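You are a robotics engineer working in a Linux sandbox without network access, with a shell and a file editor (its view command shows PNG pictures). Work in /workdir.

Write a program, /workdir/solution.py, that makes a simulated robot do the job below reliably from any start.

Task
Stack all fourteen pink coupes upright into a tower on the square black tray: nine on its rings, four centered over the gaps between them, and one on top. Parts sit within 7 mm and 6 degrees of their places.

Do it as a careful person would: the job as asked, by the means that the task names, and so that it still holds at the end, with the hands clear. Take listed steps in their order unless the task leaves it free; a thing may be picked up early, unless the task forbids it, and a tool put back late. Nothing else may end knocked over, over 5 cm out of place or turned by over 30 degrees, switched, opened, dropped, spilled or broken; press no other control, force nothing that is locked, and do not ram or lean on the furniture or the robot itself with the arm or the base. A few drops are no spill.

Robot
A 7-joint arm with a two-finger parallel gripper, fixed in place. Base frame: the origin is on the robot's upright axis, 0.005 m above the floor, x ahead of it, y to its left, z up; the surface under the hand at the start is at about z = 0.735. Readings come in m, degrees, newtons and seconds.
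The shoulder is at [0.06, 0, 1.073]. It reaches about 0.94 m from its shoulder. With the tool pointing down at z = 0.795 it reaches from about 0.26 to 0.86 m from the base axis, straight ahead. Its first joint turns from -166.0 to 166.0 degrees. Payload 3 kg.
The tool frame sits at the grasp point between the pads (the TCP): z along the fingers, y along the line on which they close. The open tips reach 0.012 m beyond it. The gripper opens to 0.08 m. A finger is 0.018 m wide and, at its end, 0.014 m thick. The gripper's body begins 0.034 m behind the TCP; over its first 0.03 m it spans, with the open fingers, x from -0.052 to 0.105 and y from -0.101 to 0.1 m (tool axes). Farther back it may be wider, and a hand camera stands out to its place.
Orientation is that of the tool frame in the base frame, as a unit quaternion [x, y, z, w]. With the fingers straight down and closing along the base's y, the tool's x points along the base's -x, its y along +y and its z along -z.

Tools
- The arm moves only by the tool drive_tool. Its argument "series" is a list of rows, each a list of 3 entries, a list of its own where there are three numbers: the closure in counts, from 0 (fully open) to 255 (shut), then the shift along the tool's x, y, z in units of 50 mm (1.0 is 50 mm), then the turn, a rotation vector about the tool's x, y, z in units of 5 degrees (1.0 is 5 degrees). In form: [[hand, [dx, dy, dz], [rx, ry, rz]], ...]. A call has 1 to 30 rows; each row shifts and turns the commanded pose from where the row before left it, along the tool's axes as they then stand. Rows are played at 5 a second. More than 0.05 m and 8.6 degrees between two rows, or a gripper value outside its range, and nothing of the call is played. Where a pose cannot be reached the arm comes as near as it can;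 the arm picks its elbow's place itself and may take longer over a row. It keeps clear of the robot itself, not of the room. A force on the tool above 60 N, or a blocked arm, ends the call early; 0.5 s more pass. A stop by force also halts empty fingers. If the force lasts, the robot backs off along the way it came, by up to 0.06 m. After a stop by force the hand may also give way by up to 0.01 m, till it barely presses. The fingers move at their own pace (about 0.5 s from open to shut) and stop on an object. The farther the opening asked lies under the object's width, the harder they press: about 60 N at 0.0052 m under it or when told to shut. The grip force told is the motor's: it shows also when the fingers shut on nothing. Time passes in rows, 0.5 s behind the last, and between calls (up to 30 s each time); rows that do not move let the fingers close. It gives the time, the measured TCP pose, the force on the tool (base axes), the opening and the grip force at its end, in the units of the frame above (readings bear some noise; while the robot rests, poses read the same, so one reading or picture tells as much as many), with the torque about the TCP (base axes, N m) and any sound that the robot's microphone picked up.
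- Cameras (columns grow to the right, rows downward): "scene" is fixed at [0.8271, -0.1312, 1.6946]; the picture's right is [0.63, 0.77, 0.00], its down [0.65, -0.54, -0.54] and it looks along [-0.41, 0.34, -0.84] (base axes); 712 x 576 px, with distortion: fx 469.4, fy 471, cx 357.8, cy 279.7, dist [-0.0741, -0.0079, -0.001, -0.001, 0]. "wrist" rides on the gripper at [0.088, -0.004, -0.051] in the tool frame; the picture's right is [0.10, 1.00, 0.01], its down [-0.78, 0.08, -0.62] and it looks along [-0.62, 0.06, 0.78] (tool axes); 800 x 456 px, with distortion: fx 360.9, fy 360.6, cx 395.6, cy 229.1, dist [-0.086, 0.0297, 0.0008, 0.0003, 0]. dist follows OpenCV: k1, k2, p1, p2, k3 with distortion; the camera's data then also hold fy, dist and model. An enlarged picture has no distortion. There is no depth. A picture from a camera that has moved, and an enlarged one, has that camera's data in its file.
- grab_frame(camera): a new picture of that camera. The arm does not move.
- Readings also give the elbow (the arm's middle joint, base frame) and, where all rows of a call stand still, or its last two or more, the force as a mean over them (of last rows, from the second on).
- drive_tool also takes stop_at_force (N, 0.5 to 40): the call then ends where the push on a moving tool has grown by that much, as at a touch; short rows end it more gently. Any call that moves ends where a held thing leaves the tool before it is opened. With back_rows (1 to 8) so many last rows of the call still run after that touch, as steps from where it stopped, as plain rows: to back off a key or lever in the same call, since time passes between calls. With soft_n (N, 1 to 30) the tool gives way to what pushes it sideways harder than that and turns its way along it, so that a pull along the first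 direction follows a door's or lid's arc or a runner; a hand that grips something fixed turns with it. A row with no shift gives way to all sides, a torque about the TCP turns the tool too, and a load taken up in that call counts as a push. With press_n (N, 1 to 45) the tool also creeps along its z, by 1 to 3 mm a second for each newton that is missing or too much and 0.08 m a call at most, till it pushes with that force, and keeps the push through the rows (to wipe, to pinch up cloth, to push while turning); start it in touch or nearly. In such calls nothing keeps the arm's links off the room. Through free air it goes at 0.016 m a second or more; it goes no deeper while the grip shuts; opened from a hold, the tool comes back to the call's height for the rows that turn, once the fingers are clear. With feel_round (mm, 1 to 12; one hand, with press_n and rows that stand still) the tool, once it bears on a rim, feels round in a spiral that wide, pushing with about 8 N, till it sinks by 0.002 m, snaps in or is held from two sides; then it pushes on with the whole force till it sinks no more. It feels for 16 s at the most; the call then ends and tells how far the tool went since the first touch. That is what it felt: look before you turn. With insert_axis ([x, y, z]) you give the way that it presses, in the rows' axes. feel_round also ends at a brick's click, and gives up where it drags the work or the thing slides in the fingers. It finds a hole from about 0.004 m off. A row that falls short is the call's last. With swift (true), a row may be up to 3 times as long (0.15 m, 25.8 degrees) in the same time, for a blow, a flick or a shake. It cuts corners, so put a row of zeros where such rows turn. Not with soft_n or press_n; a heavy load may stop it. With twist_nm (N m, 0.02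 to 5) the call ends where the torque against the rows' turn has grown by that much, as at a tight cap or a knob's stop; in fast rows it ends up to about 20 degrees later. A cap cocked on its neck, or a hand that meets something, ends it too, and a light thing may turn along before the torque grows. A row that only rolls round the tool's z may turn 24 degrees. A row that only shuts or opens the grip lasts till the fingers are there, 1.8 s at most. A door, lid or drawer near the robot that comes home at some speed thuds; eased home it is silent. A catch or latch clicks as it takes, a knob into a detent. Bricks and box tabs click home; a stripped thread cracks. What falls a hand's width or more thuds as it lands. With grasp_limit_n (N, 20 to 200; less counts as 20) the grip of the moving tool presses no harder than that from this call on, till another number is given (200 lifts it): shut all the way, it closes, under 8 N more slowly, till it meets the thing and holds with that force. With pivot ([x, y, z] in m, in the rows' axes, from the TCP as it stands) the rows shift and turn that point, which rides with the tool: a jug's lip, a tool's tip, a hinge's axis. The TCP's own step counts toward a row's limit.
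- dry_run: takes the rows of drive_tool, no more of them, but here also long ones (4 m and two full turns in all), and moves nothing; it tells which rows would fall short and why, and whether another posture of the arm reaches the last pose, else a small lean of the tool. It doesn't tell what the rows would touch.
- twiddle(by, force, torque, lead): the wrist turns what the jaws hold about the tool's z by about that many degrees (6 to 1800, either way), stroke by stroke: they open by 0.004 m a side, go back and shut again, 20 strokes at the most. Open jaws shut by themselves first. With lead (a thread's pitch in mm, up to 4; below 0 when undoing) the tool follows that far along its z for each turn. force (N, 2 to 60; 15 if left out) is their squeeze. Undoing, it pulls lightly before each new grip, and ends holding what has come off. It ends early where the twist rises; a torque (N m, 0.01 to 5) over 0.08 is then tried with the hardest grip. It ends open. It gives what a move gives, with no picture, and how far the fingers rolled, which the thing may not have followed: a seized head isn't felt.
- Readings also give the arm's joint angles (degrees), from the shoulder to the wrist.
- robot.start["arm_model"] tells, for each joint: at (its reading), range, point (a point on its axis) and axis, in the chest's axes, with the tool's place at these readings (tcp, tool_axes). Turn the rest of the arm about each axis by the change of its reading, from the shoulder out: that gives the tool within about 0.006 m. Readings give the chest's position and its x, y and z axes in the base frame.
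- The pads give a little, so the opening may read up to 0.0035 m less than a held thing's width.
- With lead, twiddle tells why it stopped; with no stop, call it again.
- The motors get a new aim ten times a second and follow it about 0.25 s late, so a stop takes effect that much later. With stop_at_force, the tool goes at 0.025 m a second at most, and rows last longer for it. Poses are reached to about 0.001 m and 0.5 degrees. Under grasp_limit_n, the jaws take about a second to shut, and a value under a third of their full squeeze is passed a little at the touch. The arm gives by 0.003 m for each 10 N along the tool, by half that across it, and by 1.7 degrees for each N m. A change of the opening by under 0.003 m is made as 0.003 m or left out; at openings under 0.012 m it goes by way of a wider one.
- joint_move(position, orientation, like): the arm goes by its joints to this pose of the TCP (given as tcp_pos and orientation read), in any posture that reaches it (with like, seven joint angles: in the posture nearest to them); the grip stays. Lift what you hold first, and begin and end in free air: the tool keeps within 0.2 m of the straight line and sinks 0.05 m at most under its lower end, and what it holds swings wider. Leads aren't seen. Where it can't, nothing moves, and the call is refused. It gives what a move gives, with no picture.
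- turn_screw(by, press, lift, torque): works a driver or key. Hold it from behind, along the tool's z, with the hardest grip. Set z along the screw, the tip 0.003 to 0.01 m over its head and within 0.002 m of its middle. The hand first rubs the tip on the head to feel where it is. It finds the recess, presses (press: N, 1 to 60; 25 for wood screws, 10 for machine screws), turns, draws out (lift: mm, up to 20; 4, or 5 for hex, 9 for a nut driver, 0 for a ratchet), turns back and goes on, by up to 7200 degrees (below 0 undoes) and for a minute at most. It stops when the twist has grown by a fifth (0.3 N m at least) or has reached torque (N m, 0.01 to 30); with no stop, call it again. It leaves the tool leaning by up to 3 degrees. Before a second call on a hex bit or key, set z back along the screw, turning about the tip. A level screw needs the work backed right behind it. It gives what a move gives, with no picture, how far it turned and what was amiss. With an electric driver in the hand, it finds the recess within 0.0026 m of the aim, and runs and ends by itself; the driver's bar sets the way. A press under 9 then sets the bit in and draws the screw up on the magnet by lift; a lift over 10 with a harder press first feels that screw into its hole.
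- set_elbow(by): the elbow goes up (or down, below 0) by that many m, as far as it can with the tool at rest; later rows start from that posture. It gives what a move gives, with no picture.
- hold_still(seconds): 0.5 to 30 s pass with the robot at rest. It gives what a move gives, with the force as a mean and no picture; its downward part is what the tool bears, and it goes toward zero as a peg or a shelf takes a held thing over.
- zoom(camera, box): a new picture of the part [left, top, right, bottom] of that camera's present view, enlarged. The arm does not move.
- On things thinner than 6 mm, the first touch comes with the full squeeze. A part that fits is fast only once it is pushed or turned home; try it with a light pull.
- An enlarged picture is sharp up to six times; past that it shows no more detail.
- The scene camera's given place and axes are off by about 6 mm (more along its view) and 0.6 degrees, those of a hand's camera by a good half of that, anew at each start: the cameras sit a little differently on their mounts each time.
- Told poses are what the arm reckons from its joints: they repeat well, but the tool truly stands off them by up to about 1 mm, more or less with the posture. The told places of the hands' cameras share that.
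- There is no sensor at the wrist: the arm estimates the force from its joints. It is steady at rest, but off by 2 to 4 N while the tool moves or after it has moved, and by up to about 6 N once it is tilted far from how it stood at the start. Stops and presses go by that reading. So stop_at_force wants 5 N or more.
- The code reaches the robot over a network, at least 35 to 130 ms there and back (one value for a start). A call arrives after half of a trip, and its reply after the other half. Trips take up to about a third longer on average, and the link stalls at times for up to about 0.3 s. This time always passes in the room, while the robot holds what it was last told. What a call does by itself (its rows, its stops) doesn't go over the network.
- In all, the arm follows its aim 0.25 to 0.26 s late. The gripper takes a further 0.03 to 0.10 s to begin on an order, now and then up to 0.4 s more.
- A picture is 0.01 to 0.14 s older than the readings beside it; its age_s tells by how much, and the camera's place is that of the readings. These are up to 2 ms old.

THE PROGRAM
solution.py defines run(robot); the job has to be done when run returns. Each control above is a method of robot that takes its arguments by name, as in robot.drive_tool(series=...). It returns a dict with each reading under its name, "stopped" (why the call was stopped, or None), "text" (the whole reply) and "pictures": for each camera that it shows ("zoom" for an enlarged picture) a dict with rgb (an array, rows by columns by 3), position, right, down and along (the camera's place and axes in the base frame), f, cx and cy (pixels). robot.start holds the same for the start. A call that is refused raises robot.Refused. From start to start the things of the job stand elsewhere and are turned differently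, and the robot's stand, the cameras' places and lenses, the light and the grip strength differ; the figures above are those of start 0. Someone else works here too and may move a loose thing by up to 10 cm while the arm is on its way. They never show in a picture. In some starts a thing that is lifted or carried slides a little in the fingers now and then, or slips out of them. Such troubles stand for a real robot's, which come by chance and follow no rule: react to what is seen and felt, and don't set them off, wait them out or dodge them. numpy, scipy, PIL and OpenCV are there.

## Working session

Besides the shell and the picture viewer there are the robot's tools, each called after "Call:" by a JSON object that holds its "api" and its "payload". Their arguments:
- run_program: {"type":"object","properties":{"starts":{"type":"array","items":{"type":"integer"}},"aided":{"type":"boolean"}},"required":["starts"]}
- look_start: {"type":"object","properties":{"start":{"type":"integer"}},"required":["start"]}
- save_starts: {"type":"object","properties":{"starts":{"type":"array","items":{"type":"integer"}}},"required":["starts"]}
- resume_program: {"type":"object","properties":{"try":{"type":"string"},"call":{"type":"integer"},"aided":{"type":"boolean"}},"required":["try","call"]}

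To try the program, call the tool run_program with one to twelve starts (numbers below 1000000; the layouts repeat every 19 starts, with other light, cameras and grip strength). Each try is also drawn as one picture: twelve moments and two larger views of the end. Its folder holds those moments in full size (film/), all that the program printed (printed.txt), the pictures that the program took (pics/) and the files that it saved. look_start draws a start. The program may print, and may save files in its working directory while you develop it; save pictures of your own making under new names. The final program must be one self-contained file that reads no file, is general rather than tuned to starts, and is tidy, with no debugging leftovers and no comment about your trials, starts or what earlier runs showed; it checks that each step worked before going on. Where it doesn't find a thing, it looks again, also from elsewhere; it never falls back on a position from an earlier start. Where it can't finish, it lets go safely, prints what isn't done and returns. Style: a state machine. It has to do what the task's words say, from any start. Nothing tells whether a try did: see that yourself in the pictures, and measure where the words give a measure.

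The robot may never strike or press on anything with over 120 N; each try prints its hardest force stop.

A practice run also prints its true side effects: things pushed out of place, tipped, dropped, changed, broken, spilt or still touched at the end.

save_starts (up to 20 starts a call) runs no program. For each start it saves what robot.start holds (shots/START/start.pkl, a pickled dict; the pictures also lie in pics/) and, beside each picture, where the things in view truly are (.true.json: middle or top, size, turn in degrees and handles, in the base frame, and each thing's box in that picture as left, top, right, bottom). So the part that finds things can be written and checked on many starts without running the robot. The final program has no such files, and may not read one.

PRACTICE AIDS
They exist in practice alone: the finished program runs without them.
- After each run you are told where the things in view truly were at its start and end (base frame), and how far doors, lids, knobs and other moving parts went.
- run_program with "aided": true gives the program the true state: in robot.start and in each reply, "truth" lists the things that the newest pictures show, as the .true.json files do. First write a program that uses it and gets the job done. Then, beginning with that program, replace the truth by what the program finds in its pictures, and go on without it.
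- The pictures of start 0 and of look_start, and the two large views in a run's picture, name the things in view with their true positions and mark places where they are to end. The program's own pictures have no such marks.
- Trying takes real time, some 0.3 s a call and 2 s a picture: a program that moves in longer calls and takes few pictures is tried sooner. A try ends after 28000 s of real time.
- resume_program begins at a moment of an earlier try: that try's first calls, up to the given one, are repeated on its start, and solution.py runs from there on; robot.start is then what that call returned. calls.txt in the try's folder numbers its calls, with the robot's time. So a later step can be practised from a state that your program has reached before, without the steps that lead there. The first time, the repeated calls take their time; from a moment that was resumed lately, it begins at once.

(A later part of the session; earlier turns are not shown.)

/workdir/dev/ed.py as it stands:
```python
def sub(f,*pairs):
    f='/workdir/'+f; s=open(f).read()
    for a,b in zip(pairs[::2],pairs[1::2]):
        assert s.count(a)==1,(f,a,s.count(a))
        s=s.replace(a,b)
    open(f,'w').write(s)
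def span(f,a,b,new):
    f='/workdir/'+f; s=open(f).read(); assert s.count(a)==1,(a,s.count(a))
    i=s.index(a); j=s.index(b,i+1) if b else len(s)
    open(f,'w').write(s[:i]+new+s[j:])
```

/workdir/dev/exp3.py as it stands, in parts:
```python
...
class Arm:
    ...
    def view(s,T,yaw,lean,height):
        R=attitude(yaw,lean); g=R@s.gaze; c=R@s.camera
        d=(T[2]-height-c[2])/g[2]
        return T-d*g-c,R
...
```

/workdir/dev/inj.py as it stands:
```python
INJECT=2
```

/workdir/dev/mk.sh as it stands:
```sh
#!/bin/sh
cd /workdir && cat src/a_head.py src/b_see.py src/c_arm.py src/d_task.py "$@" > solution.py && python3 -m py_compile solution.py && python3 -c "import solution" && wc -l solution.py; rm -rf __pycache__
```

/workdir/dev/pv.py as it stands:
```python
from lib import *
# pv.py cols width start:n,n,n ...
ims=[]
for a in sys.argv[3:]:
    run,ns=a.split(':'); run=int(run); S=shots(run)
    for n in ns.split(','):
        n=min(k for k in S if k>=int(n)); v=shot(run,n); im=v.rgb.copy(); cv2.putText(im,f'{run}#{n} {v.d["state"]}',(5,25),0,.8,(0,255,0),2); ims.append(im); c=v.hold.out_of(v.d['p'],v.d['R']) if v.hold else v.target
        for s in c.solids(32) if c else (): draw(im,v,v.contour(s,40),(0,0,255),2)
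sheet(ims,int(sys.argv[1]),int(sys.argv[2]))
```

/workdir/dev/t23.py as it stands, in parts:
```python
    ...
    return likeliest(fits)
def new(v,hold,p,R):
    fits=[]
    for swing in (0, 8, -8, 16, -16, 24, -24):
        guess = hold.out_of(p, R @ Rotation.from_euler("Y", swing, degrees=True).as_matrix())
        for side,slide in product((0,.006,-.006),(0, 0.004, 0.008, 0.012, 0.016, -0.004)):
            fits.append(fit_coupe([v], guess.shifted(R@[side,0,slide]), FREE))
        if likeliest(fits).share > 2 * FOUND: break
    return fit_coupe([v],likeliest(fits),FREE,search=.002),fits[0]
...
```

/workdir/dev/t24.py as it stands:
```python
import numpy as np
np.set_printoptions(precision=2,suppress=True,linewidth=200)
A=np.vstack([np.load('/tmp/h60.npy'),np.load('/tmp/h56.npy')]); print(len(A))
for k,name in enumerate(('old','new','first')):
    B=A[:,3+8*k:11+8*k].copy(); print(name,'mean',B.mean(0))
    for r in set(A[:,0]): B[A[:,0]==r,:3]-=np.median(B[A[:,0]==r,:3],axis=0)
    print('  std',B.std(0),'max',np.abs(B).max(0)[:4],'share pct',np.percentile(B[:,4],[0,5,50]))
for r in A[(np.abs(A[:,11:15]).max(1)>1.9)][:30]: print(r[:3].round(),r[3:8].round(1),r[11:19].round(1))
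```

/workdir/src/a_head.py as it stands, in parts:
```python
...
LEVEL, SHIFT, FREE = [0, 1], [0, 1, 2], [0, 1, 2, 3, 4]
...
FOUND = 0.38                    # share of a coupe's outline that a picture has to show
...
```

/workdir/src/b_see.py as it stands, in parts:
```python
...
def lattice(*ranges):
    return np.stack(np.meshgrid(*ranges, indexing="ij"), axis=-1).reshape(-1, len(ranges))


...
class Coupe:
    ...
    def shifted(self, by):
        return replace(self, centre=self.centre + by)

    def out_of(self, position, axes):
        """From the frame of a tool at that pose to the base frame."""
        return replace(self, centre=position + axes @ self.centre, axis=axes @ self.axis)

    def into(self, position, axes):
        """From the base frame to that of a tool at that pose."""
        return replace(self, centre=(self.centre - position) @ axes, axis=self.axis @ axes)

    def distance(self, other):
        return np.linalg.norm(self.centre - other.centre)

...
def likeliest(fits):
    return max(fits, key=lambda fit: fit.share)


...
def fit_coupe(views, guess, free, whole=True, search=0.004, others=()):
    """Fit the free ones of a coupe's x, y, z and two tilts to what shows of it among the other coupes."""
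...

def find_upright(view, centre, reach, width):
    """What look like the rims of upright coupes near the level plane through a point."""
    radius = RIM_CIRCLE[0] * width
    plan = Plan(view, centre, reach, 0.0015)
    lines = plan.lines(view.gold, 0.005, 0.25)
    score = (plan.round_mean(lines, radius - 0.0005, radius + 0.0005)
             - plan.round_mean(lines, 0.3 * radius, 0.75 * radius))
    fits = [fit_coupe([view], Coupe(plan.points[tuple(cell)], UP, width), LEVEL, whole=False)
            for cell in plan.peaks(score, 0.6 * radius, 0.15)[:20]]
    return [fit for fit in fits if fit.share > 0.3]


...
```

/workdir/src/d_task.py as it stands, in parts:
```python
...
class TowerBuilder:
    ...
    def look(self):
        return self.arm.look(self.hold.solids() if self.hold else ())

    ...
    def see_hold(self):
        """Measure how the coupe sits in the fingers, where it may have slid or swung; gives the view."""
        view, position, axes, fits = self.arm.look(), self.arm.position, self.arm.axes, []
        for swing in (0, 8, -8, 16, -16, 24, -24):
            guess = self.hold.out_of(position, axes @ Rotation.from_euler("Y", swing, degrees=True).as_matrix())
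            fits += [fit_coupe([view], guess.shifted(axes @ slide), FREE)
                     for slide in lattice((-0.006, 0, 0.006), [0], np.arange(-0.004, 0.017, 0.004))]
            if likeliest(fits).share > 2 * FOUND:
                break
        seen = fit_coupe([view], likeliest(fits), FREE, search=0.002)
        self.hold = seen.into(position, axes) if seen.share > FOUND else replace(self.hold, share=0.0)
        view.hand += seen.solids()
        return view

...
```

```bash
cd /workdir/dev; export OMP_NUM_THREADS=1 OPENBLAS_NUM_THREADS=1; cat > e1.py <<'EOF'
from ed import *
span('src/d_task.py',"        view, position, axes, fits = self.arm.look()","        self.hold = seen.into",'''        view, position, axes = self.arm.look(), self.arm.position, self.arm.axes
        seen = fit_held(view, self.hold, position, axes)
''')
sub('src/b_see.py',"def find_upright(",'''def fit_held(view, hold, position, axes):
    """Fit a coupe that was held like this by a tool at that pose, and may since have slid or swung."""
    fits = []
    for swing in (0, 8, -8, 16, -16, 24, -24):
        guess = hold.out_of(position, axes @ Rotation.from_euler("Y", swing, degrees=True).as_matrix())
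        fits += [fit_coupe([view], guess.shifted(axes @ slide), FREE)
                 for slide in lattice((-0.006, 0, 0.006), [0], np.arange(-0.004, 0.017, 0.004))]
        if likeliest(fits).share > 2 * FOUND:
            break
    best = max(fits, key=lambda fit: fit.share - 10 * hold.distance(fit.into(position, axes)))
    return fit_coupe([view], best, FREE, search=0.002)


def find_upright(''')
sub('src/d_task.py',"Measure how the coupe sits in the fingers, where it may have slid or swung; gives the view.","Measure how the coupe sits in the fingers; gives the view.")
span('dev/t23.py',"def new(","out=[]",'''def new(v,hold,p,R): return fit_held(v,hold,p,R),fit_held(v,hold.shifted(np.random.uniform(-1,1,3)*[.006,0,.006]-[0,0,.006]),p,R)
''')
EOF
python3 e1.py; (python3 t23.py 60 54 57 43 52 53 & python3 t23.py 56 58 59 44 45 55; wait); python3 t24.py | head -7; time python3 t17.py 020 019_start5[235] | cut -c1-150
```

```text
351
old mean [-0.87 -0.07  0.25 -0.07  0.79 -0.2   0.   -5.21]
  std [0.76 0.33 0.76 0.86 0.07 0.79 0.01 0.93] max [2.73 1.19 7.11 6.34] share pct [0.58 0.65 0.8 ]
new mean [-0.04 -0.09 -0.35  0.13  0.83  0.86 -0.06 -5.83]
  std [0.65 0.35 0.5  0.61 0.05 1.42 0.36 0.78] max [2.26 1.06 1.92 2.82] share pct [0.67 0.73 0.84]
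first mean [-0.02 -0.09 -0.4   0.16  0.83  0.86 -0.06 -5.87]
  std [0.66 0.35 0.81 0.73 0.06 1.48 0.36 1.02] max [ 2.5   1.21 11.91  8.1 ] share pct [0.66 0.73 0.84]
020_start54 63 13 MISSED [0.151, 0.54, 0.783] t176 best 0.00
020_start54 135 14 new e1 t80/81 s0.66|new e2 t176/176 s0.51
020_start54 204 14 new e2 t80/81 s0.69|new e2 t177/176 s0.51
020_start54 270 14 new e2 t80/81 s0.71|new e1 t177/176 s0.53
020_start54 365 14 new e2 t87/86 s0.66
020_start56 148 14 new e1 t91/91 s0.66
020_start56 190 14 new e1 t87/87 s0.72
020_start56 258 14 new e1 t87/87 s0.70
020_start56 317 14 new e1 t87/87 s0.74
020_start56 367 14 new e1 t87/87 s0.71
020_start56 412 14 new e1 t87/87 s0.76
020_start57 63 14 new e2 t86/86 s0.58
020_start57 236 14 new e2 t94/91 s0.59
020_start57 275 14 new e1 t87/87 s0.83
020_start57 308 14 new e1 t87/87 s0.82
020_start57 391 14 new e1 t86/86 s0.82
020_start58 46 14 new e2 t93/90 s0.54
020_start58 90 14 new e3 t87/87 s0.49
020_start58 209 14 new e3 t88/86 s0.43
020_start58 254 14 new e1 t83/82 s0.70
020_start58 308 14 new e1 t83/82 s0.71
020_start58 358 14 new e2 t83/82 s0.69
020_start58 441 14 new e2 t83/82 s0.67
020_start60 97 14 new e2 t84/83 s0.66
020_start60 135 14 new e2 t91/91 s0.70
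020_start60 158 14 new e2 t91/91 s0.72|new e1 t86/86 s0.50
020_start60 268 14 new e1 t86/86 s0.87|new e2 t91/91 s0.72|new e1 t88/86 s0.66
020_start60 302 14 new e1 t86/86 s0.87|new e2 t91/91 s0.71|new e1 t88/86 s0.63
020_start60 326 14 new e1 t86/86 s0.85|new e2 t91/91 s0.70|new e2 t88/86 s0.63
019_start55 165 14 new e2 t79/83 s0.60
67 cpu [ 1.8   3.56 12.91 13.98]
[0.2  0.25 0.3  0.35 0.4  0.45 0.5  0.55 0.6  0.65 0.7  0.75 0.8  0.85 0.9  0.95 1.  ]
true  [ 1  5  7  1  2  8  8 11 26 57 57 17 15  6  0  0]
false [174  49  11   0   0   0   0   0   0   0   0   0   0   0   0   0]
real	4m5.782s
user	7m45.439s
sys	0m9.575s
```

```bash
cd /workdir; dev/mk.sh dev/trace.py dev/inj.py; df -h . | tail -1
```

```text
1481 solution.py
/dev/vda        252G  5.2G   77G   7% /
```

Call:
{"api": "run_program", "payload": {"starts": [61,62,63,64,65,66,67,68], "aided": true}}

```text
start 61: the program ran to its end; ended at 628 s after 384 calls; force stops 0; side effects: none; picture: runs/021_start61/film.png
truly, at the start (base frame, m): square drip tray middle [0.362, 0.423, 0.737], turned -65.0 degrees; tasting coupe middle [0.075, 0.798, 0.772], turned 48.0 degrees; tasting coupe middle [0.05, 0.731, 0.772], turned 23.0 degrees; tasting coupe middle [0.128, 0.724, 0.772], turned -102.0 degrees; tasting coupe middle [0.099, 0.639, 0.772], turned 160.0 degrees; tasting coupe middle [0.191, 0.673, 0.772], turned 71.0 degrees; tasting coupe middle [0.176, 0.57, 0.772], turned 78.0 degrees; tasting coupe middle [0.245, 0.574, 0.772], turned 166.0 degrees; tasting coupe middle [0.502, 0.284, 0.772], turned 89.0 degrees; tasting coupe middle [0.474, 0.21, 0.772], turned -162.0 degrees; tasting coupe middle [0.549, 0.232, 0.772], turned 21.0 degrees; tasting coupe middle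 [0.533, 0.155, 0.772], turned -48.0 degrees; tasting coupe middle [0.616, 0.14, 0.772], turned -8.0 degrees; tasting coupe middle [0.594, 0.069, 0.772], turned 13.0 degrees; tasting coupe middle [0.696, 0.066, 0.772], turned -133.0 degrees; serving tray middle [0.128, 0.672, 0.738], turned -53.0 degrees
truly, at the end (base frame, m): square drip tray middle [0.362, 0.423, 0.737], turned -65.0 degrees; tasting coupe middle [0.362, 0.423, 0.911], turned 48.0 degrees; tasting coupe middle [0.325, 0.436, 0.841], turned 23.0 degrees; tasting coupe middle [0.376, 0.46, 0.841], turned -100.0 degrees; tasting coupe middle [0.286, 0.45, 0.77], turned 176.0 degrees; tasting coupe middle [0.438, 0.395, 0.77], turned 71.0 degrees; tasting coupe middle [0.337, 0.474, 0.77], turned 98.0 degrees; tasting coupe middle [0.361, 0.422, 0.77], turned 166.0 degrees; tasting coupe middle [0.414, 0.447, 0.77], turned 64.0 degrees; tasting coupe middle [0.387, 0.371, 0.77], turned -133.0 degrees; tasting coupe middle [0.31, 0.397, 0.77], turned 21.0 degrees; tasting coupe middle [0.389, 0.498, 0.77], turned -34.0 degrees; tasting coupe middle [0.336, 0.347, 0.77], turned -83.0 degrees; tasting coupe middle [0.401, 0.409, 0.841], turned 37.0 degrees; tasting coupe middle [0.347, 0.384, 0.841], turned -117.0 degrees
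drop at 3 call 92
drop at 12 call 302
The tower stands.
FIN1 CAL1 SUR7 CHO19 APP17 GRA16 CAR16 SET14 REL14 REC3 FIN1
WORST 1.9 0

start 62: the program crashed; ended at 168 s after 88 calls; force stops 0; side effects: none; picture: runs/021_start62/film.png
truly, at the start (base frame, m): square drip tray middle [0.392, 0.353, 0.753], turned -43.0 degrees; tasting coupe middle [0.11, 0.68, 0.79], turned 68.0 degrees; tasting coupe middle [0.091, 0.603, 0.79], turned -107.0 degrees; tasting coupe middle [0.189, 0.644, 0.79], turned -139.0 degrees; tasting coupe middle [0.149, 0.558, 0.79], turned 10.0 degrees; tasting coupe middle [0.224, 0.574, 0.79], turned -53.0 degrees; tasting coupe middle [0.227, 0.48, 0.79], turned 108.0 degrees; tasting coupe middle [0.315, 0.519, 0.79], turned 150.0 degrees; tasting coupe middle [0.558, 0.236, 0.79], turned -25.0 degrees; tasting coupe middle [0.545, 0.164, 0.79], turned 176.0 degrees; tasting coupe middle [0.619, 0.183, 0.79], turned -76.0 degrees; tasting coupe middle [0.599, 0.104, 0.79], turned -139.0 degrees; tasting coupe middle [0.699, 0.134, 0.79], turned 129.0 degrees; tasting coupe middle [0.663, 0.07, 0.79], turned -14.0 degrees; tasting coupe middle [0.761, 0.091, 0.79], turned 59.0 degrees; serving tray middle [0.177, 0.578, 0.753], turned -45.0 degrees
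truly, at the end (base frame, m): square drip tray middle [0.392, 0.353, 0.753], turned -43.0 degrees; tasting coupe middle [0.11, 0.68, 0.79], turned 68.0 degrees; tasting coupe middle [0.091, 0.603, 0.79], turned -107.0 degrees; tasting coupe middle [0.189, 0.644, 0.79], turned -139.0 degrees; tasting coupe middle [0.149, 0.558, 0.79], turned 10.0 degrees; tasting coupe middle [0.224, 0.574, 0.79], turned -53.0 degrees; tasting coupe middle [0.227, 0.48, 0.79], turned 108.0 degrees; tasting coupe middle [0.315, 0.519, 0.79], turned 150.0 degrees; tasting coupe middle [0.558, 0.236, 0.79], turned -25.0 degrees; tasting coupe middle [0.545, 0.164, 0.79], turned 176.0 degrees; tasting coupe middle [0.619, 0.183, 0.79], turned -76.0 degrees; tasting coupe middle [0.599, 0.104, 0.79], turned -139.0 degrees; tasting coupe middle [0.699, 0.134, 0.79], turned 129.0 degrees; tasting coupe middle [0.663, 0.07, 0.79], turned -14.0 degrees; tasting coupe middle [0.761, 0.091, 0.79], turned 59.0 degrees; pink tube middle [0.602, 0.382, 0.783], turned -97.0 degrees
Not done: the tray was not found, so no coupe is stacked.
FIN7 CAL6
Traceback (most recent call last):
  File "solution.py", line 1478, in run
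    tray=Tray(np.array(tr['centre']),tr['yaw'],tr['size'][0]*.2773).facing(b.table.tray.yaw); H=tr['size'][0]/3.8*1.296; z0=min(c['centre'][2] for c in cs if c['tilt']<3)
                                                                           ^^^^^^^^^^^^
AttributeError: 'NoneType' object has no attribute 'tray'

start 63: the program ran to its end; ended at 1476 s after 923 calls; force stops 0; side effects: none; picture: runs/021_start63/film.png
truly, at the start (base frame, m): square drip tray middle [0.466, 0.355, 0.753], turned -48.0 degrees; tasting coupe middle [0.167, 0.709, 0.79], turned -51.0 degrees; tasting coupe middle [0.165, 0.634, 0.79], turned -40.0 degrees; tasting coupe middle [0.238, 0.633, 0.79], turned -126.0 degrees; tasting coupe middle [0.222, 0.551, 0.79], turned 125.0 degrees; tasting coupe middle [0.288, 0.581, 0.79], turned -68.0 degrees; tasting coupe middle [0.281, 0.472, 0.79], turned -59.0 degrees; tasting coupe middle [0.362, 0.489, 0.79], turned -60.0 degrees; tasting coupe middle [0.671, 0.236, 0.79], turned -74.0 degrees; tasting coupe middle [0.622, 0.174, 0.79], turned 88.0 degrees; tasting coupe middle [0.727, 0.171, 0.79], turned -77.0 degrees; tasting coupe middle [0.669, 0.116, 0.79], turned -56.0 degrees; tasting coupe middle [0.755, 0.1, 0.79], turned -4.0 degrees; tasting coupe middle [0.742, 0.029, 0.79], turned -136.0 degrees; tasting coupe middle [0.817, 0.038, 0.79], turned 48.0 degrees; gold z letter middle [0.5, 0.575, 0.78], turned -50.0 degrees
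truly, at the end (base frame, m): square drip tray middle [0.466, 0.355, 0.753], turned -48.0 degrees; tasting coupe middle [0.469, 0.399, 0.866], turned -51.0 degrees; tasting coupe middle [0.377, 0.358, 0.789], turned 10.0 degrees; tasting coupe middle [0.554, 0.349, 0.789], turned -166.0 degrees; tasting coupe middle [0.509, 0.308, 0.789], turned 174.0 degrees; tasting coupe middle [0.47, 0.443, 0.789], turned -73.0 degrees; tasting coupe middle [0.512, 0.396, 0.789], turned -59.0 degrees; tasting coupe middle [0.466, 0.354, 0.789], turned -60.0 degrees; tasting coupe middle [0.467, 0.353, 0.943], turned -76.0 degrees; tasting coupe middle [0.424, 0.401, 0.789], turned 43.0 degrees; tasting coupe middle [0.463, 0.311, 0.866], turned -84.0 degrees; tasting coupe middle [0.42, 0.313, 0.789], turned -56.0 degrees; tasting coupe middle [0.511, 0.352, 0.866], turned -14.0 degrees; tasting coupe middle [0.461, 0.266, 0.789], turned 179.0 degrees; tasting coupe middle [0.423, 0.357, 0.866], turned 48.0 degrees
drop at 2 call 75
drop at 6 call 187
The tower stands.
FIN1 CAL1 SUR25 CHO37 APP35 GRA22 CAR19 SET17 REL17 REC18 FIN1
WORST 2.3 0

start 64: the program ran to its end; ended at 731 s after 437 calls; force stops 0; side effects: none; picture: runs/021_start64/film.png
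truly, at the start (base frame, m): square drip tray middle [0.413, 0.348, 0.741], turned -41.0 degrees; tasting coupe middle [0.147, 0.698, 0.778], turned 19.0 degrees; tasting coupe middle [0.097, 0.608, 0.778], turned 118.0 degrees; tasting coupe middle [0.166, 0.624, 0.778], turned 64.0 degrees; tasting coupe middle [0.153, 0.547, 0.778], turned -41.0 degrees; tasting coupe middle [0.237, 0.556, 0.778], turned -147.0 degrees; tasting coupe middle [0.198, 0.491, 0.778], turned 45.0 degrees; tasting coupe middle [0.278, 0.489, 0.778], turned 128.0 degrees; tasting coupe middle [0.558, 0.193, 0.778], turned -51.0 degrees; tasting coupe middle [0.515, 0.13, 0.778], turned 76.0 degrees; tasting coupe middle [0.608, 0.137, 0.778], turned 110.0 degrees; tasting coupe middle [0.585, 0.064, 0.778], turned -43.0 degrees; tasting coupe middle [0.669, 0.061, 0.778], turned 66.0 degrees; tasting coupe middle [0.664, -0.025, 0.778], turned -95.0 degrees; tasting coupe middle [0.735, -0.009, 0.778], turned 88.0 degrees; pink tube middle [0.615, 0.401, 0.772], turned -46.0 degrees
truly, at the end (base frame, m): square drip tray middle [0.413, 0.348, 0.741], turned -41.0 degrees; tasting coupe middle [0.455, 0.351, 0.852], turned -24.0 degrees; tasting coupe middle [0.411, 0.392, 0.852], turned 119.0 degrees; tasting coupe middle [0.327, 0.342, 0.777], turned 110.0 degrees; tasting coupe middle [0.499, 0.354, 0.777], turned -106.0 degrees; tasting coupe middle [0.458, 0.308, 0.777], turned 168.0 degrees; tasting coupe middle [0.373, 0.301, 0.777], turned 9.0 degrees; tasting coupe middle [0.453, 0.394, 0.777], turned 174.0 degrees; tasting coupe middle [0.368, 0.388, 0.777], turned -67.0 degrees; tasting coupe middle [0.413, 0.348, 0.777], turned 76.0 degrees; tasting coupe middle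 [0.414, 0.349, 0.927], turned 122.0 degrees; tasting coupe middle [0.406, 0.434, 0.777], turned 14.0 degrees; tasting coupe middle [0.418, 0.261, 0.777], turned 114.0 degrees; tasting coupe middle [0.37, 0.345, 0.852], turned -89.0 degrees; tasting coupe middle [0.416, 0.304, 0.852], turned 139.0 degrees
drop at 2 call 75
drop at 4 call 133
The tower stands.
FIN1 CAL1 SUR7 CHO20 APP18 GRA18 CAR18 SET16 REL16 REC2 FIN1
WORST 1.4 0

start 65: the program ran to its end; ended at 884 s after 522 calls; force stops 0; side effects: none; picture: runs/021_start65/film.png
truly, at the start (base frame, m): square drip tray middle [0.494, 0.509, 0.748], turned -38.0 degrees; tasting coupe middle [0.164, 0.782, 0.782], turned 51.0 degrees; tasting coupe middle [0.148, 0.685, 0.782], turned -110.0 degrees; tasting coupe middle [0.246, 0.742, 0.782], turned -124.0 degrees; tasting coupe middle [0.247, 0.621, 0.782], turned 113.0 degrees; tasting coupe middle [0.31, 0.657, 0.782], turned -2.0 degrees; tasting coupe middle [0.311, 0.571, 0.782], turned -114.0 degrees; tasting coupe middle [0.39, 0.627, 0.782], turned 39.0 degrees; tasting coupe middle [0.621, 0.396, 0.782], turned 130.0 degrees; tasting coupe middle [0.617, 0.305, 0.782], turned -49.0 degrees; tasting coupe middle [0.686, 0.329, 0.782], turned -42.0 degrees; tasting coupe middle [0.679, 0.247, 0.782], turned -67.0 degrees; tasting coupe middle [0.764, 0.263, 0.782], turned -32.0 degrees; tasting coupe middle [0.728, 0.199, 0.782], turned 89.0 degrees; tasting coupe middle [0.829, 0.208, 0.782], turned -144.0 degrees; serving tray middle [0.251, 0.674, 0.748], turned -38.0 degrees
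truly, at the end (base frame, m): square drip tray middle [0.494, 0.509, 0.748], turned -38.0 degrees; tasting coupe middle [0.454, 0.503, 0.852], turned 51.0 degrees; tasting coupe middle [0.489, 0.548, 0.852], turned -110.0 degrees; tasting coupe middle [0.575, 0.517, 0.781], turned -89.0 degrees; tasting coupe middle [0.485, 0.589, 0.781], turned 159.0 degrees; tasting coupe middle [0.449, 0.545, 0.781], turned -51.0 degrees; tasting coupe middle [0.531, 0.554, 0.781], turned -88.0 degrees; tasting coupe middle [0.494, 0.509, 0.781], turned 39.0 degrees; tasting coupe middle [0.495, 0.509, 0.923], turned 111.0 degrees; tasting coupe middle [0.54, 0.473, 0.781], turned -100.0 degrees; tasting coupe middle [0.458, 0.463, 0.781], turned -42.0 degrees; tasting coupe middle [0.413, 0.499, 0.781], turned -19.0 degrees; tasting coupe middle [0.503, 0.428, 0.781], turned -76.0 degrees; tasting coupe middle [0.535, 0.514, 0.852], turned 39.0 degrees; tasting coupe middle [0.499, 0.467, 0.852], turned -100.0 degrees
drop at 1 call 58
drop at 7 call 259
The tower stands.
FIN1 CAL1 SUR10 CHO22 APP20 GRA20 CAR20 SET18 REL17 REC3 FIN1
WORST 1.9 0

start 66: the program ran to its end; ended at 850 s after 471 calls; force stops 0; side effects: none; picture: runs/021_start66/film.png
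truly, at the start (base frame, m): square drip tray middle [0.522, 0.433, 0.739], turned -57.0 degrees; tasting coupe middle [0.251, 0.813, 0.776], turned 141.0 degrees; tasting coupe middle [0.203, 0.756, 0.776], turned 41.0 degrees; tasting coupe middle [0.285, 0.749, 0.776], turned 145.0 degrees; tasting coupe middle [0.262, 0.681, 0.776], turned 123.0 degrees; tasting coupe middle [0.357, 0.678, 0.776], turned 77.0 degrees; tasting coupe middle [0.324, 0.612, 0.776], turned -93.0 degrees; tasting coupe middle [0.413, 0.611, 0.776], turned -137.0 degrees; tasting coupe middle [0.642, 0.256, 0.776], turned 174.0 degrees; tasting coupe middle [0.632, 0.181, 0.776], turned -14.0 degrees; tasting coupe middle [0.708, 0.213, 0.776], turned 180.0 degrees; tasting coupe middle [0.7, 0.125, 0.776], turned -22.0 degrees; tasting coupe middle [0.787, 0.138, 0.776], turned 54.0 degrees; tasting coupe middle [0.751, 0.07, 0.776], turned 113.0 degrees; tasting coupe middle [0.828, 0.075, 0.776], turned 104.0 degrees; pink tube middle [0.736, 0.438, 0.769], turned 2.0 degrees
truly, at the end (base frame, m): square drip tray middle [0.522, 0.433, 0.739], turned -57.0 degrees; tasting coupe middle [0.48, 0.443, 0.851], turned 131.0 degrees; tasting coupe middle [0.514, 0.389, 0.851], turned 117.0 degrees; tasting coupe middle [0.532, 0.476, 0.851], turned 121.0 degrees; tasting coupe middle [0.522, 0.433, 0.928], turned 151.0 degrees; tasting coupe middle [0.54, 0.519, 0.775], turned 112.0 degrees; tasting coupe middle [0.574, 0.468, 0.775], turned -93.0 degrees; tasting coupe middle [0.522, 0.433, 0.775], turned -137.0 degrees; tasting coupe middle [0.488, 0.485, 0.775], turned 165.0 degrees; tasting coupe middle [0.555, 0.38, 0.775], turned 26.0 degrees; tasting coupe middle [0.47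, 0.398, 0.775], turned 180.0 degrees; tasting coupe middle [0.607, 0.415, 0.775], turned -22.0 degrees; tasting coupe middle [0.436, 0.451, 0.775], turned 64.0 degrees; tasting coupe middle [0.505, 0.347, 0.775], turned 58.0 degrees; tasting coupe middle [0.565, 0.423, 0.851], turned 140.0 degrees
drop at 6 call 143
drop at 9 call 233
The tower stands.
FIN1 CAL1 SUR8 CHO21 APP19 GRA19 CAR19 SET17 REL17 REC2 FIN1
WORST 1.6 0

start 67: the program ran to its end; ended at 715 s after 449 calls; force stops 0; side effects: none; picture: runs/021_start67/film.png
truly, at the start (base frame, m): square drip tray middle [0.473, 0.509, 0.74], turned -61.0 degrees; tasting coupe middle [0.114, 0.854, 0.776], turned 164.0 degrees; tasting coupe middle [0.078, 0.749, 0.776], turned -35.0 degrees; tasting coupe middle [0.154, 0.781, 0.776], turned 8.0 degrees; tasting coupe middle [0.146, 0.675, 0.776], turned 147.0 degrees; tasting coupe middle [0.214, 0.734, 0.776], turned -158.0 degrees; tasting coupe middle [0.218, 0.649, 0.776], turned 78.0 degrees; tasting coupe middle [0.301, 0.661, 0.776], turned -114.0 degrees; tasting coupe middle [0.617, 0.387, 0.776], turned 120.0 degrees; tasting coupe middle [0.596, 0.301, 0.776], turned 146.0 degrees; tasting coupe middle [0.666, 0.326, 0.776], turned -27.0 degrees; tasting coupe middle [0.646, 0.242, 0.776], turned 129.0 degrees; tasting coupe middle [0.735, 0.264, 0.776], turned -70.0 degrees; tasting coupe middle [0.684, 0.179, 0.776], turned -91.0 degrees; tasting coupe middle [0.793, 0.192, 0.776], turned -54.0 degrees
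truly, at the end (base frame, m): square drip tray middle [0.473, 0.509, 0.74], turned -61.0 degrees; tasting coupe middle [0.471, 0.509, 0.916], turned 144.0 degrees; tasting coupe middle [0.433, 0.52, 0.845], turned -34.0 degrees; tasting coupe middle [0.459, 0.469, 0.845], turned -74.0 degrees; tasting coupe middle [0.45, 0.43, 0.774], turned 179.0 degrees; tasting coupe middle [0.395, 0.533, 0.774], turned -137.0 degrees; tasting coupe middle [0.421, 0.481, 0.774], turned 111.0 degrees; tasting coupe middle [0.525, 0.536, 0.774], turned -112.0 degrees; tasting coupe middle [0.473, 0.509, 0.774], turned 99.0 degrees; tasting coupe middle [0.445, 0.559, 0.774], turned 156.0 degrees; tasting coupe middle [0.501, 0.459, 0.774], turned 3.0 degrees; tasting coupe middle [0.497, 0.588, 0.774], turned 140.0 degrees; tasting coupe middle [0.551, 0.485, 0.774], turned -45.0 degrees; tasting coupe middle [0.484, 0.547, 0.845], turned -91.0 degrees; tasting coupe middle [0.512, 0.496, 0.845], turned -24.0 degrees
drop at 11 call 323
drop at 12 call 364
The tower stands.
FIN1 CAL1 SUR9 CHO21 APP19 GRA18 CAR19 SET16 REL15 REC4 FIN1
WORST 2.9 0

start 68: the program ran to its end; ended at 999 s after 591 calls; force stops 0; side effects: none; picture: runs/021_start68/film.png
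truly, at the start (base frame, m): square drip tray middle [0.444, 0.344, 0.739], turned -52.0 degrees; tasting coupe middle [0.132, 0.724, 0.774], turned -158.0 degrees; tasting coupe middle [0.11, 0.656, 0.774], turned 37.0 degrees; tasting coupe middle [0.204, 0.675, 0.774], turned 42.0 degrees; tasting coupe middle [0.186, 0.604, 0.774], turned 87.0 degrees; tasting coupe middle [0.277, 0.6, 0.774], turned -61.0 degrees; tasting coupe middle [0.252, 0.538, 0.774], turned 14.0 degrees; tasting coupe middle [0.354, 0.547, 0.774], turned 52.0 degrees; tasting coupe middle [0.596, 0.198, 0.774], turned -74.0 degrees; tasting coupe middle [0.57, 0.112, 0.774], turned -9.0 degrees; tasting coupe middle [0.647, 0.14, 0.774], turned -42.0 degrees; tasting coupe middle [0.623, 0.069, 0.774], turned -140.0 degrees; tasting coupe middle [0.702, 0.089, 0.774], turned 55.0 degrees; tasting coupe middle [0.69, 0.003, 0.774], turned -106.0 degrees; tasting coupe middle [0.779, -0.008, 0.774], turned 97.0 degrees; serving tray middle [0.663, 0.085, 0.739], turned -48.0 degrees
truly, at the end (base frame, m): square drip tray middle [0.444, 0.345, 0.739], turned -52.0 degrees; tasting coupe middle [0.485, 0.338, 0.846], turned -113.0 degrees; tasting coupe middle [0.45, 0.387, 0.846], turned 40.0 degrees; tasting coupe middle [0.526, 0.334, 0.774], turned -2.0 degrees; tasting coupe middle [0.437, 0.304, 0.846], turned 99.0 degrees; tasting coupe middle [0.444, 0.345, 0.918], turned -2.0 degrees; tasting coupe middle [0.408, 0.391, 0.774], turned 63.0 degrees; tasting coupe middle [0.442, 0.344, 0.774], turned 55.0 degrees; tasting coupe middle [0.489, 0.38, 0.774], turned -44.0 degrees; tasting coupe middle [0.481, 0.298, 0.774], turned 71.0 degrees; tasting coupe middle [0.397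, 0.307, 0.774], turned -67.0 degrees; tasting coupe middle [0.433, 0.261, 0.774], turned 155.0 degrees; tasting coupe middle [0.452, 0.427, 0.774], turned 13.0 degrees; tasting coupe middle [0.361, 0.354, 0.774], turned -60.0 degrees; tasting coupe middle [0.402, 0.349, 0.846], turned 113.0 degrees
drop at 4 call 111
drop at 5 call 209
The tower stands.
FIN1 CAL1 SUR11 CHO25 APP23 GRA20 CAR29 SET27 REL18 REC5 FIN1
WORST 2.2 0
```

```bash
cd /workdir; grep -v TRUE runs/021_start62/log.txt | sed 's/  */ /g; s/ q \[[^]]*\]//' | grep -v pic | head -24 | cut -c1-190; python3 dev/st.py 63 | cut -c1-150 | head -40; cd dev; python3 pv.py 4 480 62:2,4,6,8,10,12,14,16
```

```text
FIND_TRAY
 #1 drive t1 [ 215.8 467.3 1075.3] F [-0.1, 0.0, 0.0] op 0.0799 0.1 
CALIBRATE
 #3 drive t6 [ 353.3 280.2 1069.6] F [0.4, -0.6, 1.0] op 0.0799 0.0 
 #5 drive t10 [302.7 383.6 990.2] F [1.3, -0.1, 0.7] op 0.0799 0.1 
 #7 drive t14 [429.2 349.3 989.4] F [0.1, -0.4, 0.4] op 0.0799 0.0 
 #9 drive t18 [549.3 239.6 990. ] F [-0.8, -0.3, 0.0] op 0.0799 0.0 
 CAL [ 2.2 3.1 5.6 3.8 -7.3 -0.5] [393.3 350.6 749.7] 47.75 60.85 [(100), (100), (100), (100)]
 #11 drive t22 [393.4 349.8 869.3] F [0.0, -0.5, 0.7] op 0.0799 0.1 
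 #13 drive t26 [393.5 350.3 869.4] F [-0.1, 0.3, 1.2] op 0.0799 0.0 
FIND_TRAY
 #15 drive t29 [ 393.9 350.4 1041.2] F [-0.5, -0.4, -0.7] op 0.0799 0.1 
CALIBRATE
 #17 drive t34 [ 353.8 280.4 1069.7] F [-0.5, 2.0, -0.2] op 0.0799 0.0 
 #19 drive t37 [304.2 386.4 990.1] F [-0.8, -1.2, 0.8] op 0.0799 0.1 
 #21 drive t42 [431.2 347.7 990.4] F [0.1, -0.6, 0.9] op 0.0799 0.1 
 #23 drive t46 [550.2 240. 990. ] F [-1.4, -0.7, 1.2] op 0.0799 0.1 
 CAL [ 1.8 3.5 1.2 4.6 -6.1 -3.2] [393.5 350.6 750.1] 47.92 61.51 [(100), (100), (100), (99)]
 #25 drive t50 [393.5 351.2 870.7] F [-1.4, -1.0, -0.6] op 0.0799 0.1 
 #27 drive t54 [393.5 351.1 870.3] F [0.0, 0.0, -0.4] op 0.0799 0.0 
FIND_TRAY
 #29 drive t56 [ 393.5 350.1 1039.3] F [-0.7, -0.8, -0.2] op 0.0799 0.1 
CALIBRATE
 #31 drive t62 [ 353.2 281.2 1069.9] F [0.5, 0.0, 0.3] op 0.0799 0.2 
== 021_start63
74 INJECT row 5 of 14
74 coupe [0.715, 0.25, 0.776] 90
76 CARRY->RECOVER #76 drive t135 [579.3 297. 941.7] F [1.5, 1.2, 1.4] op 0.0 6.8 injected
92 STOCK 14 changed True cpu 12.7 [753.5 253.4 772.6] t92 s0.68
96 APPROACH->RECOVER fit [621.4 173.6 827.6] t0 s0.13 d [-0.7 -0.7 0. ]
112 STOCK 14 changed True cpu 12.9 [753.8 251.8 772.6] t92 s0.59
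186 INJECT row 6 of 14
186 coupe [0.746, 0.157, 0.779] 86
188 CARRY->RECOVER #188 drive t340 [640.8 260.1 941.2] F [-0.3, -0.3, 0.5] op 0.0005 0.1 injected
204 STOCK 14 changed True cpu 12.1 [765.1 123.5 782.3] t89 s0.70|[752.4 252.1 773.6] t92 s0.67
270 STOCK 14 changed False cpu 11.7 [765.5 123.5 782.1] t88 s0.69|[752.6 252.1 773.3] t92 s0.67
327 next_pick cpu 1.0 ([765.5 123.5 782.1] t88 s0.69, None, slant 40 twist -69 lean 49)
331 APPROACH->RECOVER #331 drive t584 [763.3 128.7 810.1] F [-1.2, 1.9, 1.0] op 0.0715 0.1 stopped in row 4: the force on the tool changed by as much 
348 STOCK 14 changed False cpu 12.4 [765.7 123.7 781.2] t89 s0.68|[752.7 252.1 773.2] t92 s0.66
355 next_pick cpu 1.2 ([765.7 123.7 781.2] t89 s0.68, None, slant 40 twist -69 lean 49)
359 APPROACH->RECOVER #359 drive t628 [763.6 128.7 811. ] F [-1.2, 1.4, 2.9] op 0.0715 0.0 stopped in row 3: the force on the tool changed by as much 
375 STOCK 14 changed False cpu 11.8 [765.1 123.4 781.9] t89 s0.70|[752.4 251.7 773.2] t92 s0.65
382 next_pick cpu 1.2 ([765.1 123.4 781.9] t89 s0.70, None, slant 40 twist -70 lean 49)
386 APPROACH->RECOVER #386 drive t670 [764.2 129.9 810.9] F [-0.7, 1.4, 1.9] op 0.0715 0.0 stopped in row 4: the force on the tool changed by as much 
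402 STOCK 14 changed False cpu 12.6 [765.8 123.6 781.3] t89 s0.69|[752.7 252. 773. ] t93 s0.65
410 next_pick cpu 1.2 ([765.8 123.6 781.3] t89 s0.69, None, slant 40 twist -69 lean 49)
414 APPROACH->RECOVER #414 drive t713 [763.6 128.2 809.6] F [-0.7, 0.7, 1.7] op 0.0715 0.1 stopped in row 4: the force on the tool changed by as much 
430 STOCK 14 changed False cpu 12.4 [765.9 123.6 781. ] t89 s0.69|[752.6 251.9 773.2] t92 s0.66
438 next_pick cpu 1.1 ([765.9 123.6 781. ] t89 s0.69, None, slant 40 twist -69 lean 49)
442 APPROACH->RECOVER #442 drive t756 [764.8 128.5 809.8] F [-0.9, 0.1, 0.0] op 0.0715 0.0 stopped in row 4: the force on the tool changed by as much 
458 STOCK 14 changed False cpu 13.5 [765.5 123.6 781.7] t89 s0.69|[752.6 251.9 773.3] t92 s0.66
466 next_pick cpu 1.2 ([765.5 123.6 781.7] t89 s0.69, None, slant 40 twist -69 lean 49)
473 GRASP->RECOVER #473 drive t801 [764.8 128.2 807.1] F [-2.1, -0.3, 3.3] op 0.071 0.0 stopped in row 3: the force on the tool changed by as much as 
489 STOCK 14 changed False cpu 10.4 [765.9 123.6 781.2] t89 s0.69|[752.6 252.1 773.3] t93 s0.65
498 next_pick cpu 1.1 ([765.9 123.6 781.2] t89 s0.69, None, slant 40 twist -69 lean 49)
505 GRASP->RECOVER #505 drive t844 [762.3 129.4 806.4] F [-3.1, 0.1, 2.4] op 0.071 0.0 stopped in row 3: the force on the tool changed by as much as w
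521 STOCK 14 changed False cpu 10.3 [765.8 123.6 781.1] t89 s0.71|[752.7 251.9 773.1] t92 s0.65
530 next_pick cpu 1.1 ([765.8 123.6 781.1] t89 s0.71, None, slant 40 twist -69 lean 49)
536 GRASP->RECOVER #536 drive t886 [763.5 127.7 803.7] F [-0.3, 0.9, 1.5] op 0.071 0.1 stopped in row 3: the force on the tool changed by as much as w
553 STOCK 14 changed False cpu 10.9 [765.7 123.4 781.3] t89 s0.67|[752.8 251.9 773.1] t92 s0.64
562 next_pick cpu 1.2 ([765.7 123.4 781.3] t89 s0.67, None, slant 40 twist -69 lean 49)
569 parking cpu 0.3 ([352.1 495. 827.6] t0 s0.65, None, slant 40 twist -49 lean 40)
572 HOLD [-5. -1.6 -4.9] [-35.2 -2. ] 0.72
576 HOLD [-1.2 0.1 -6.9] [-32.9 -0.9] 0.81
```

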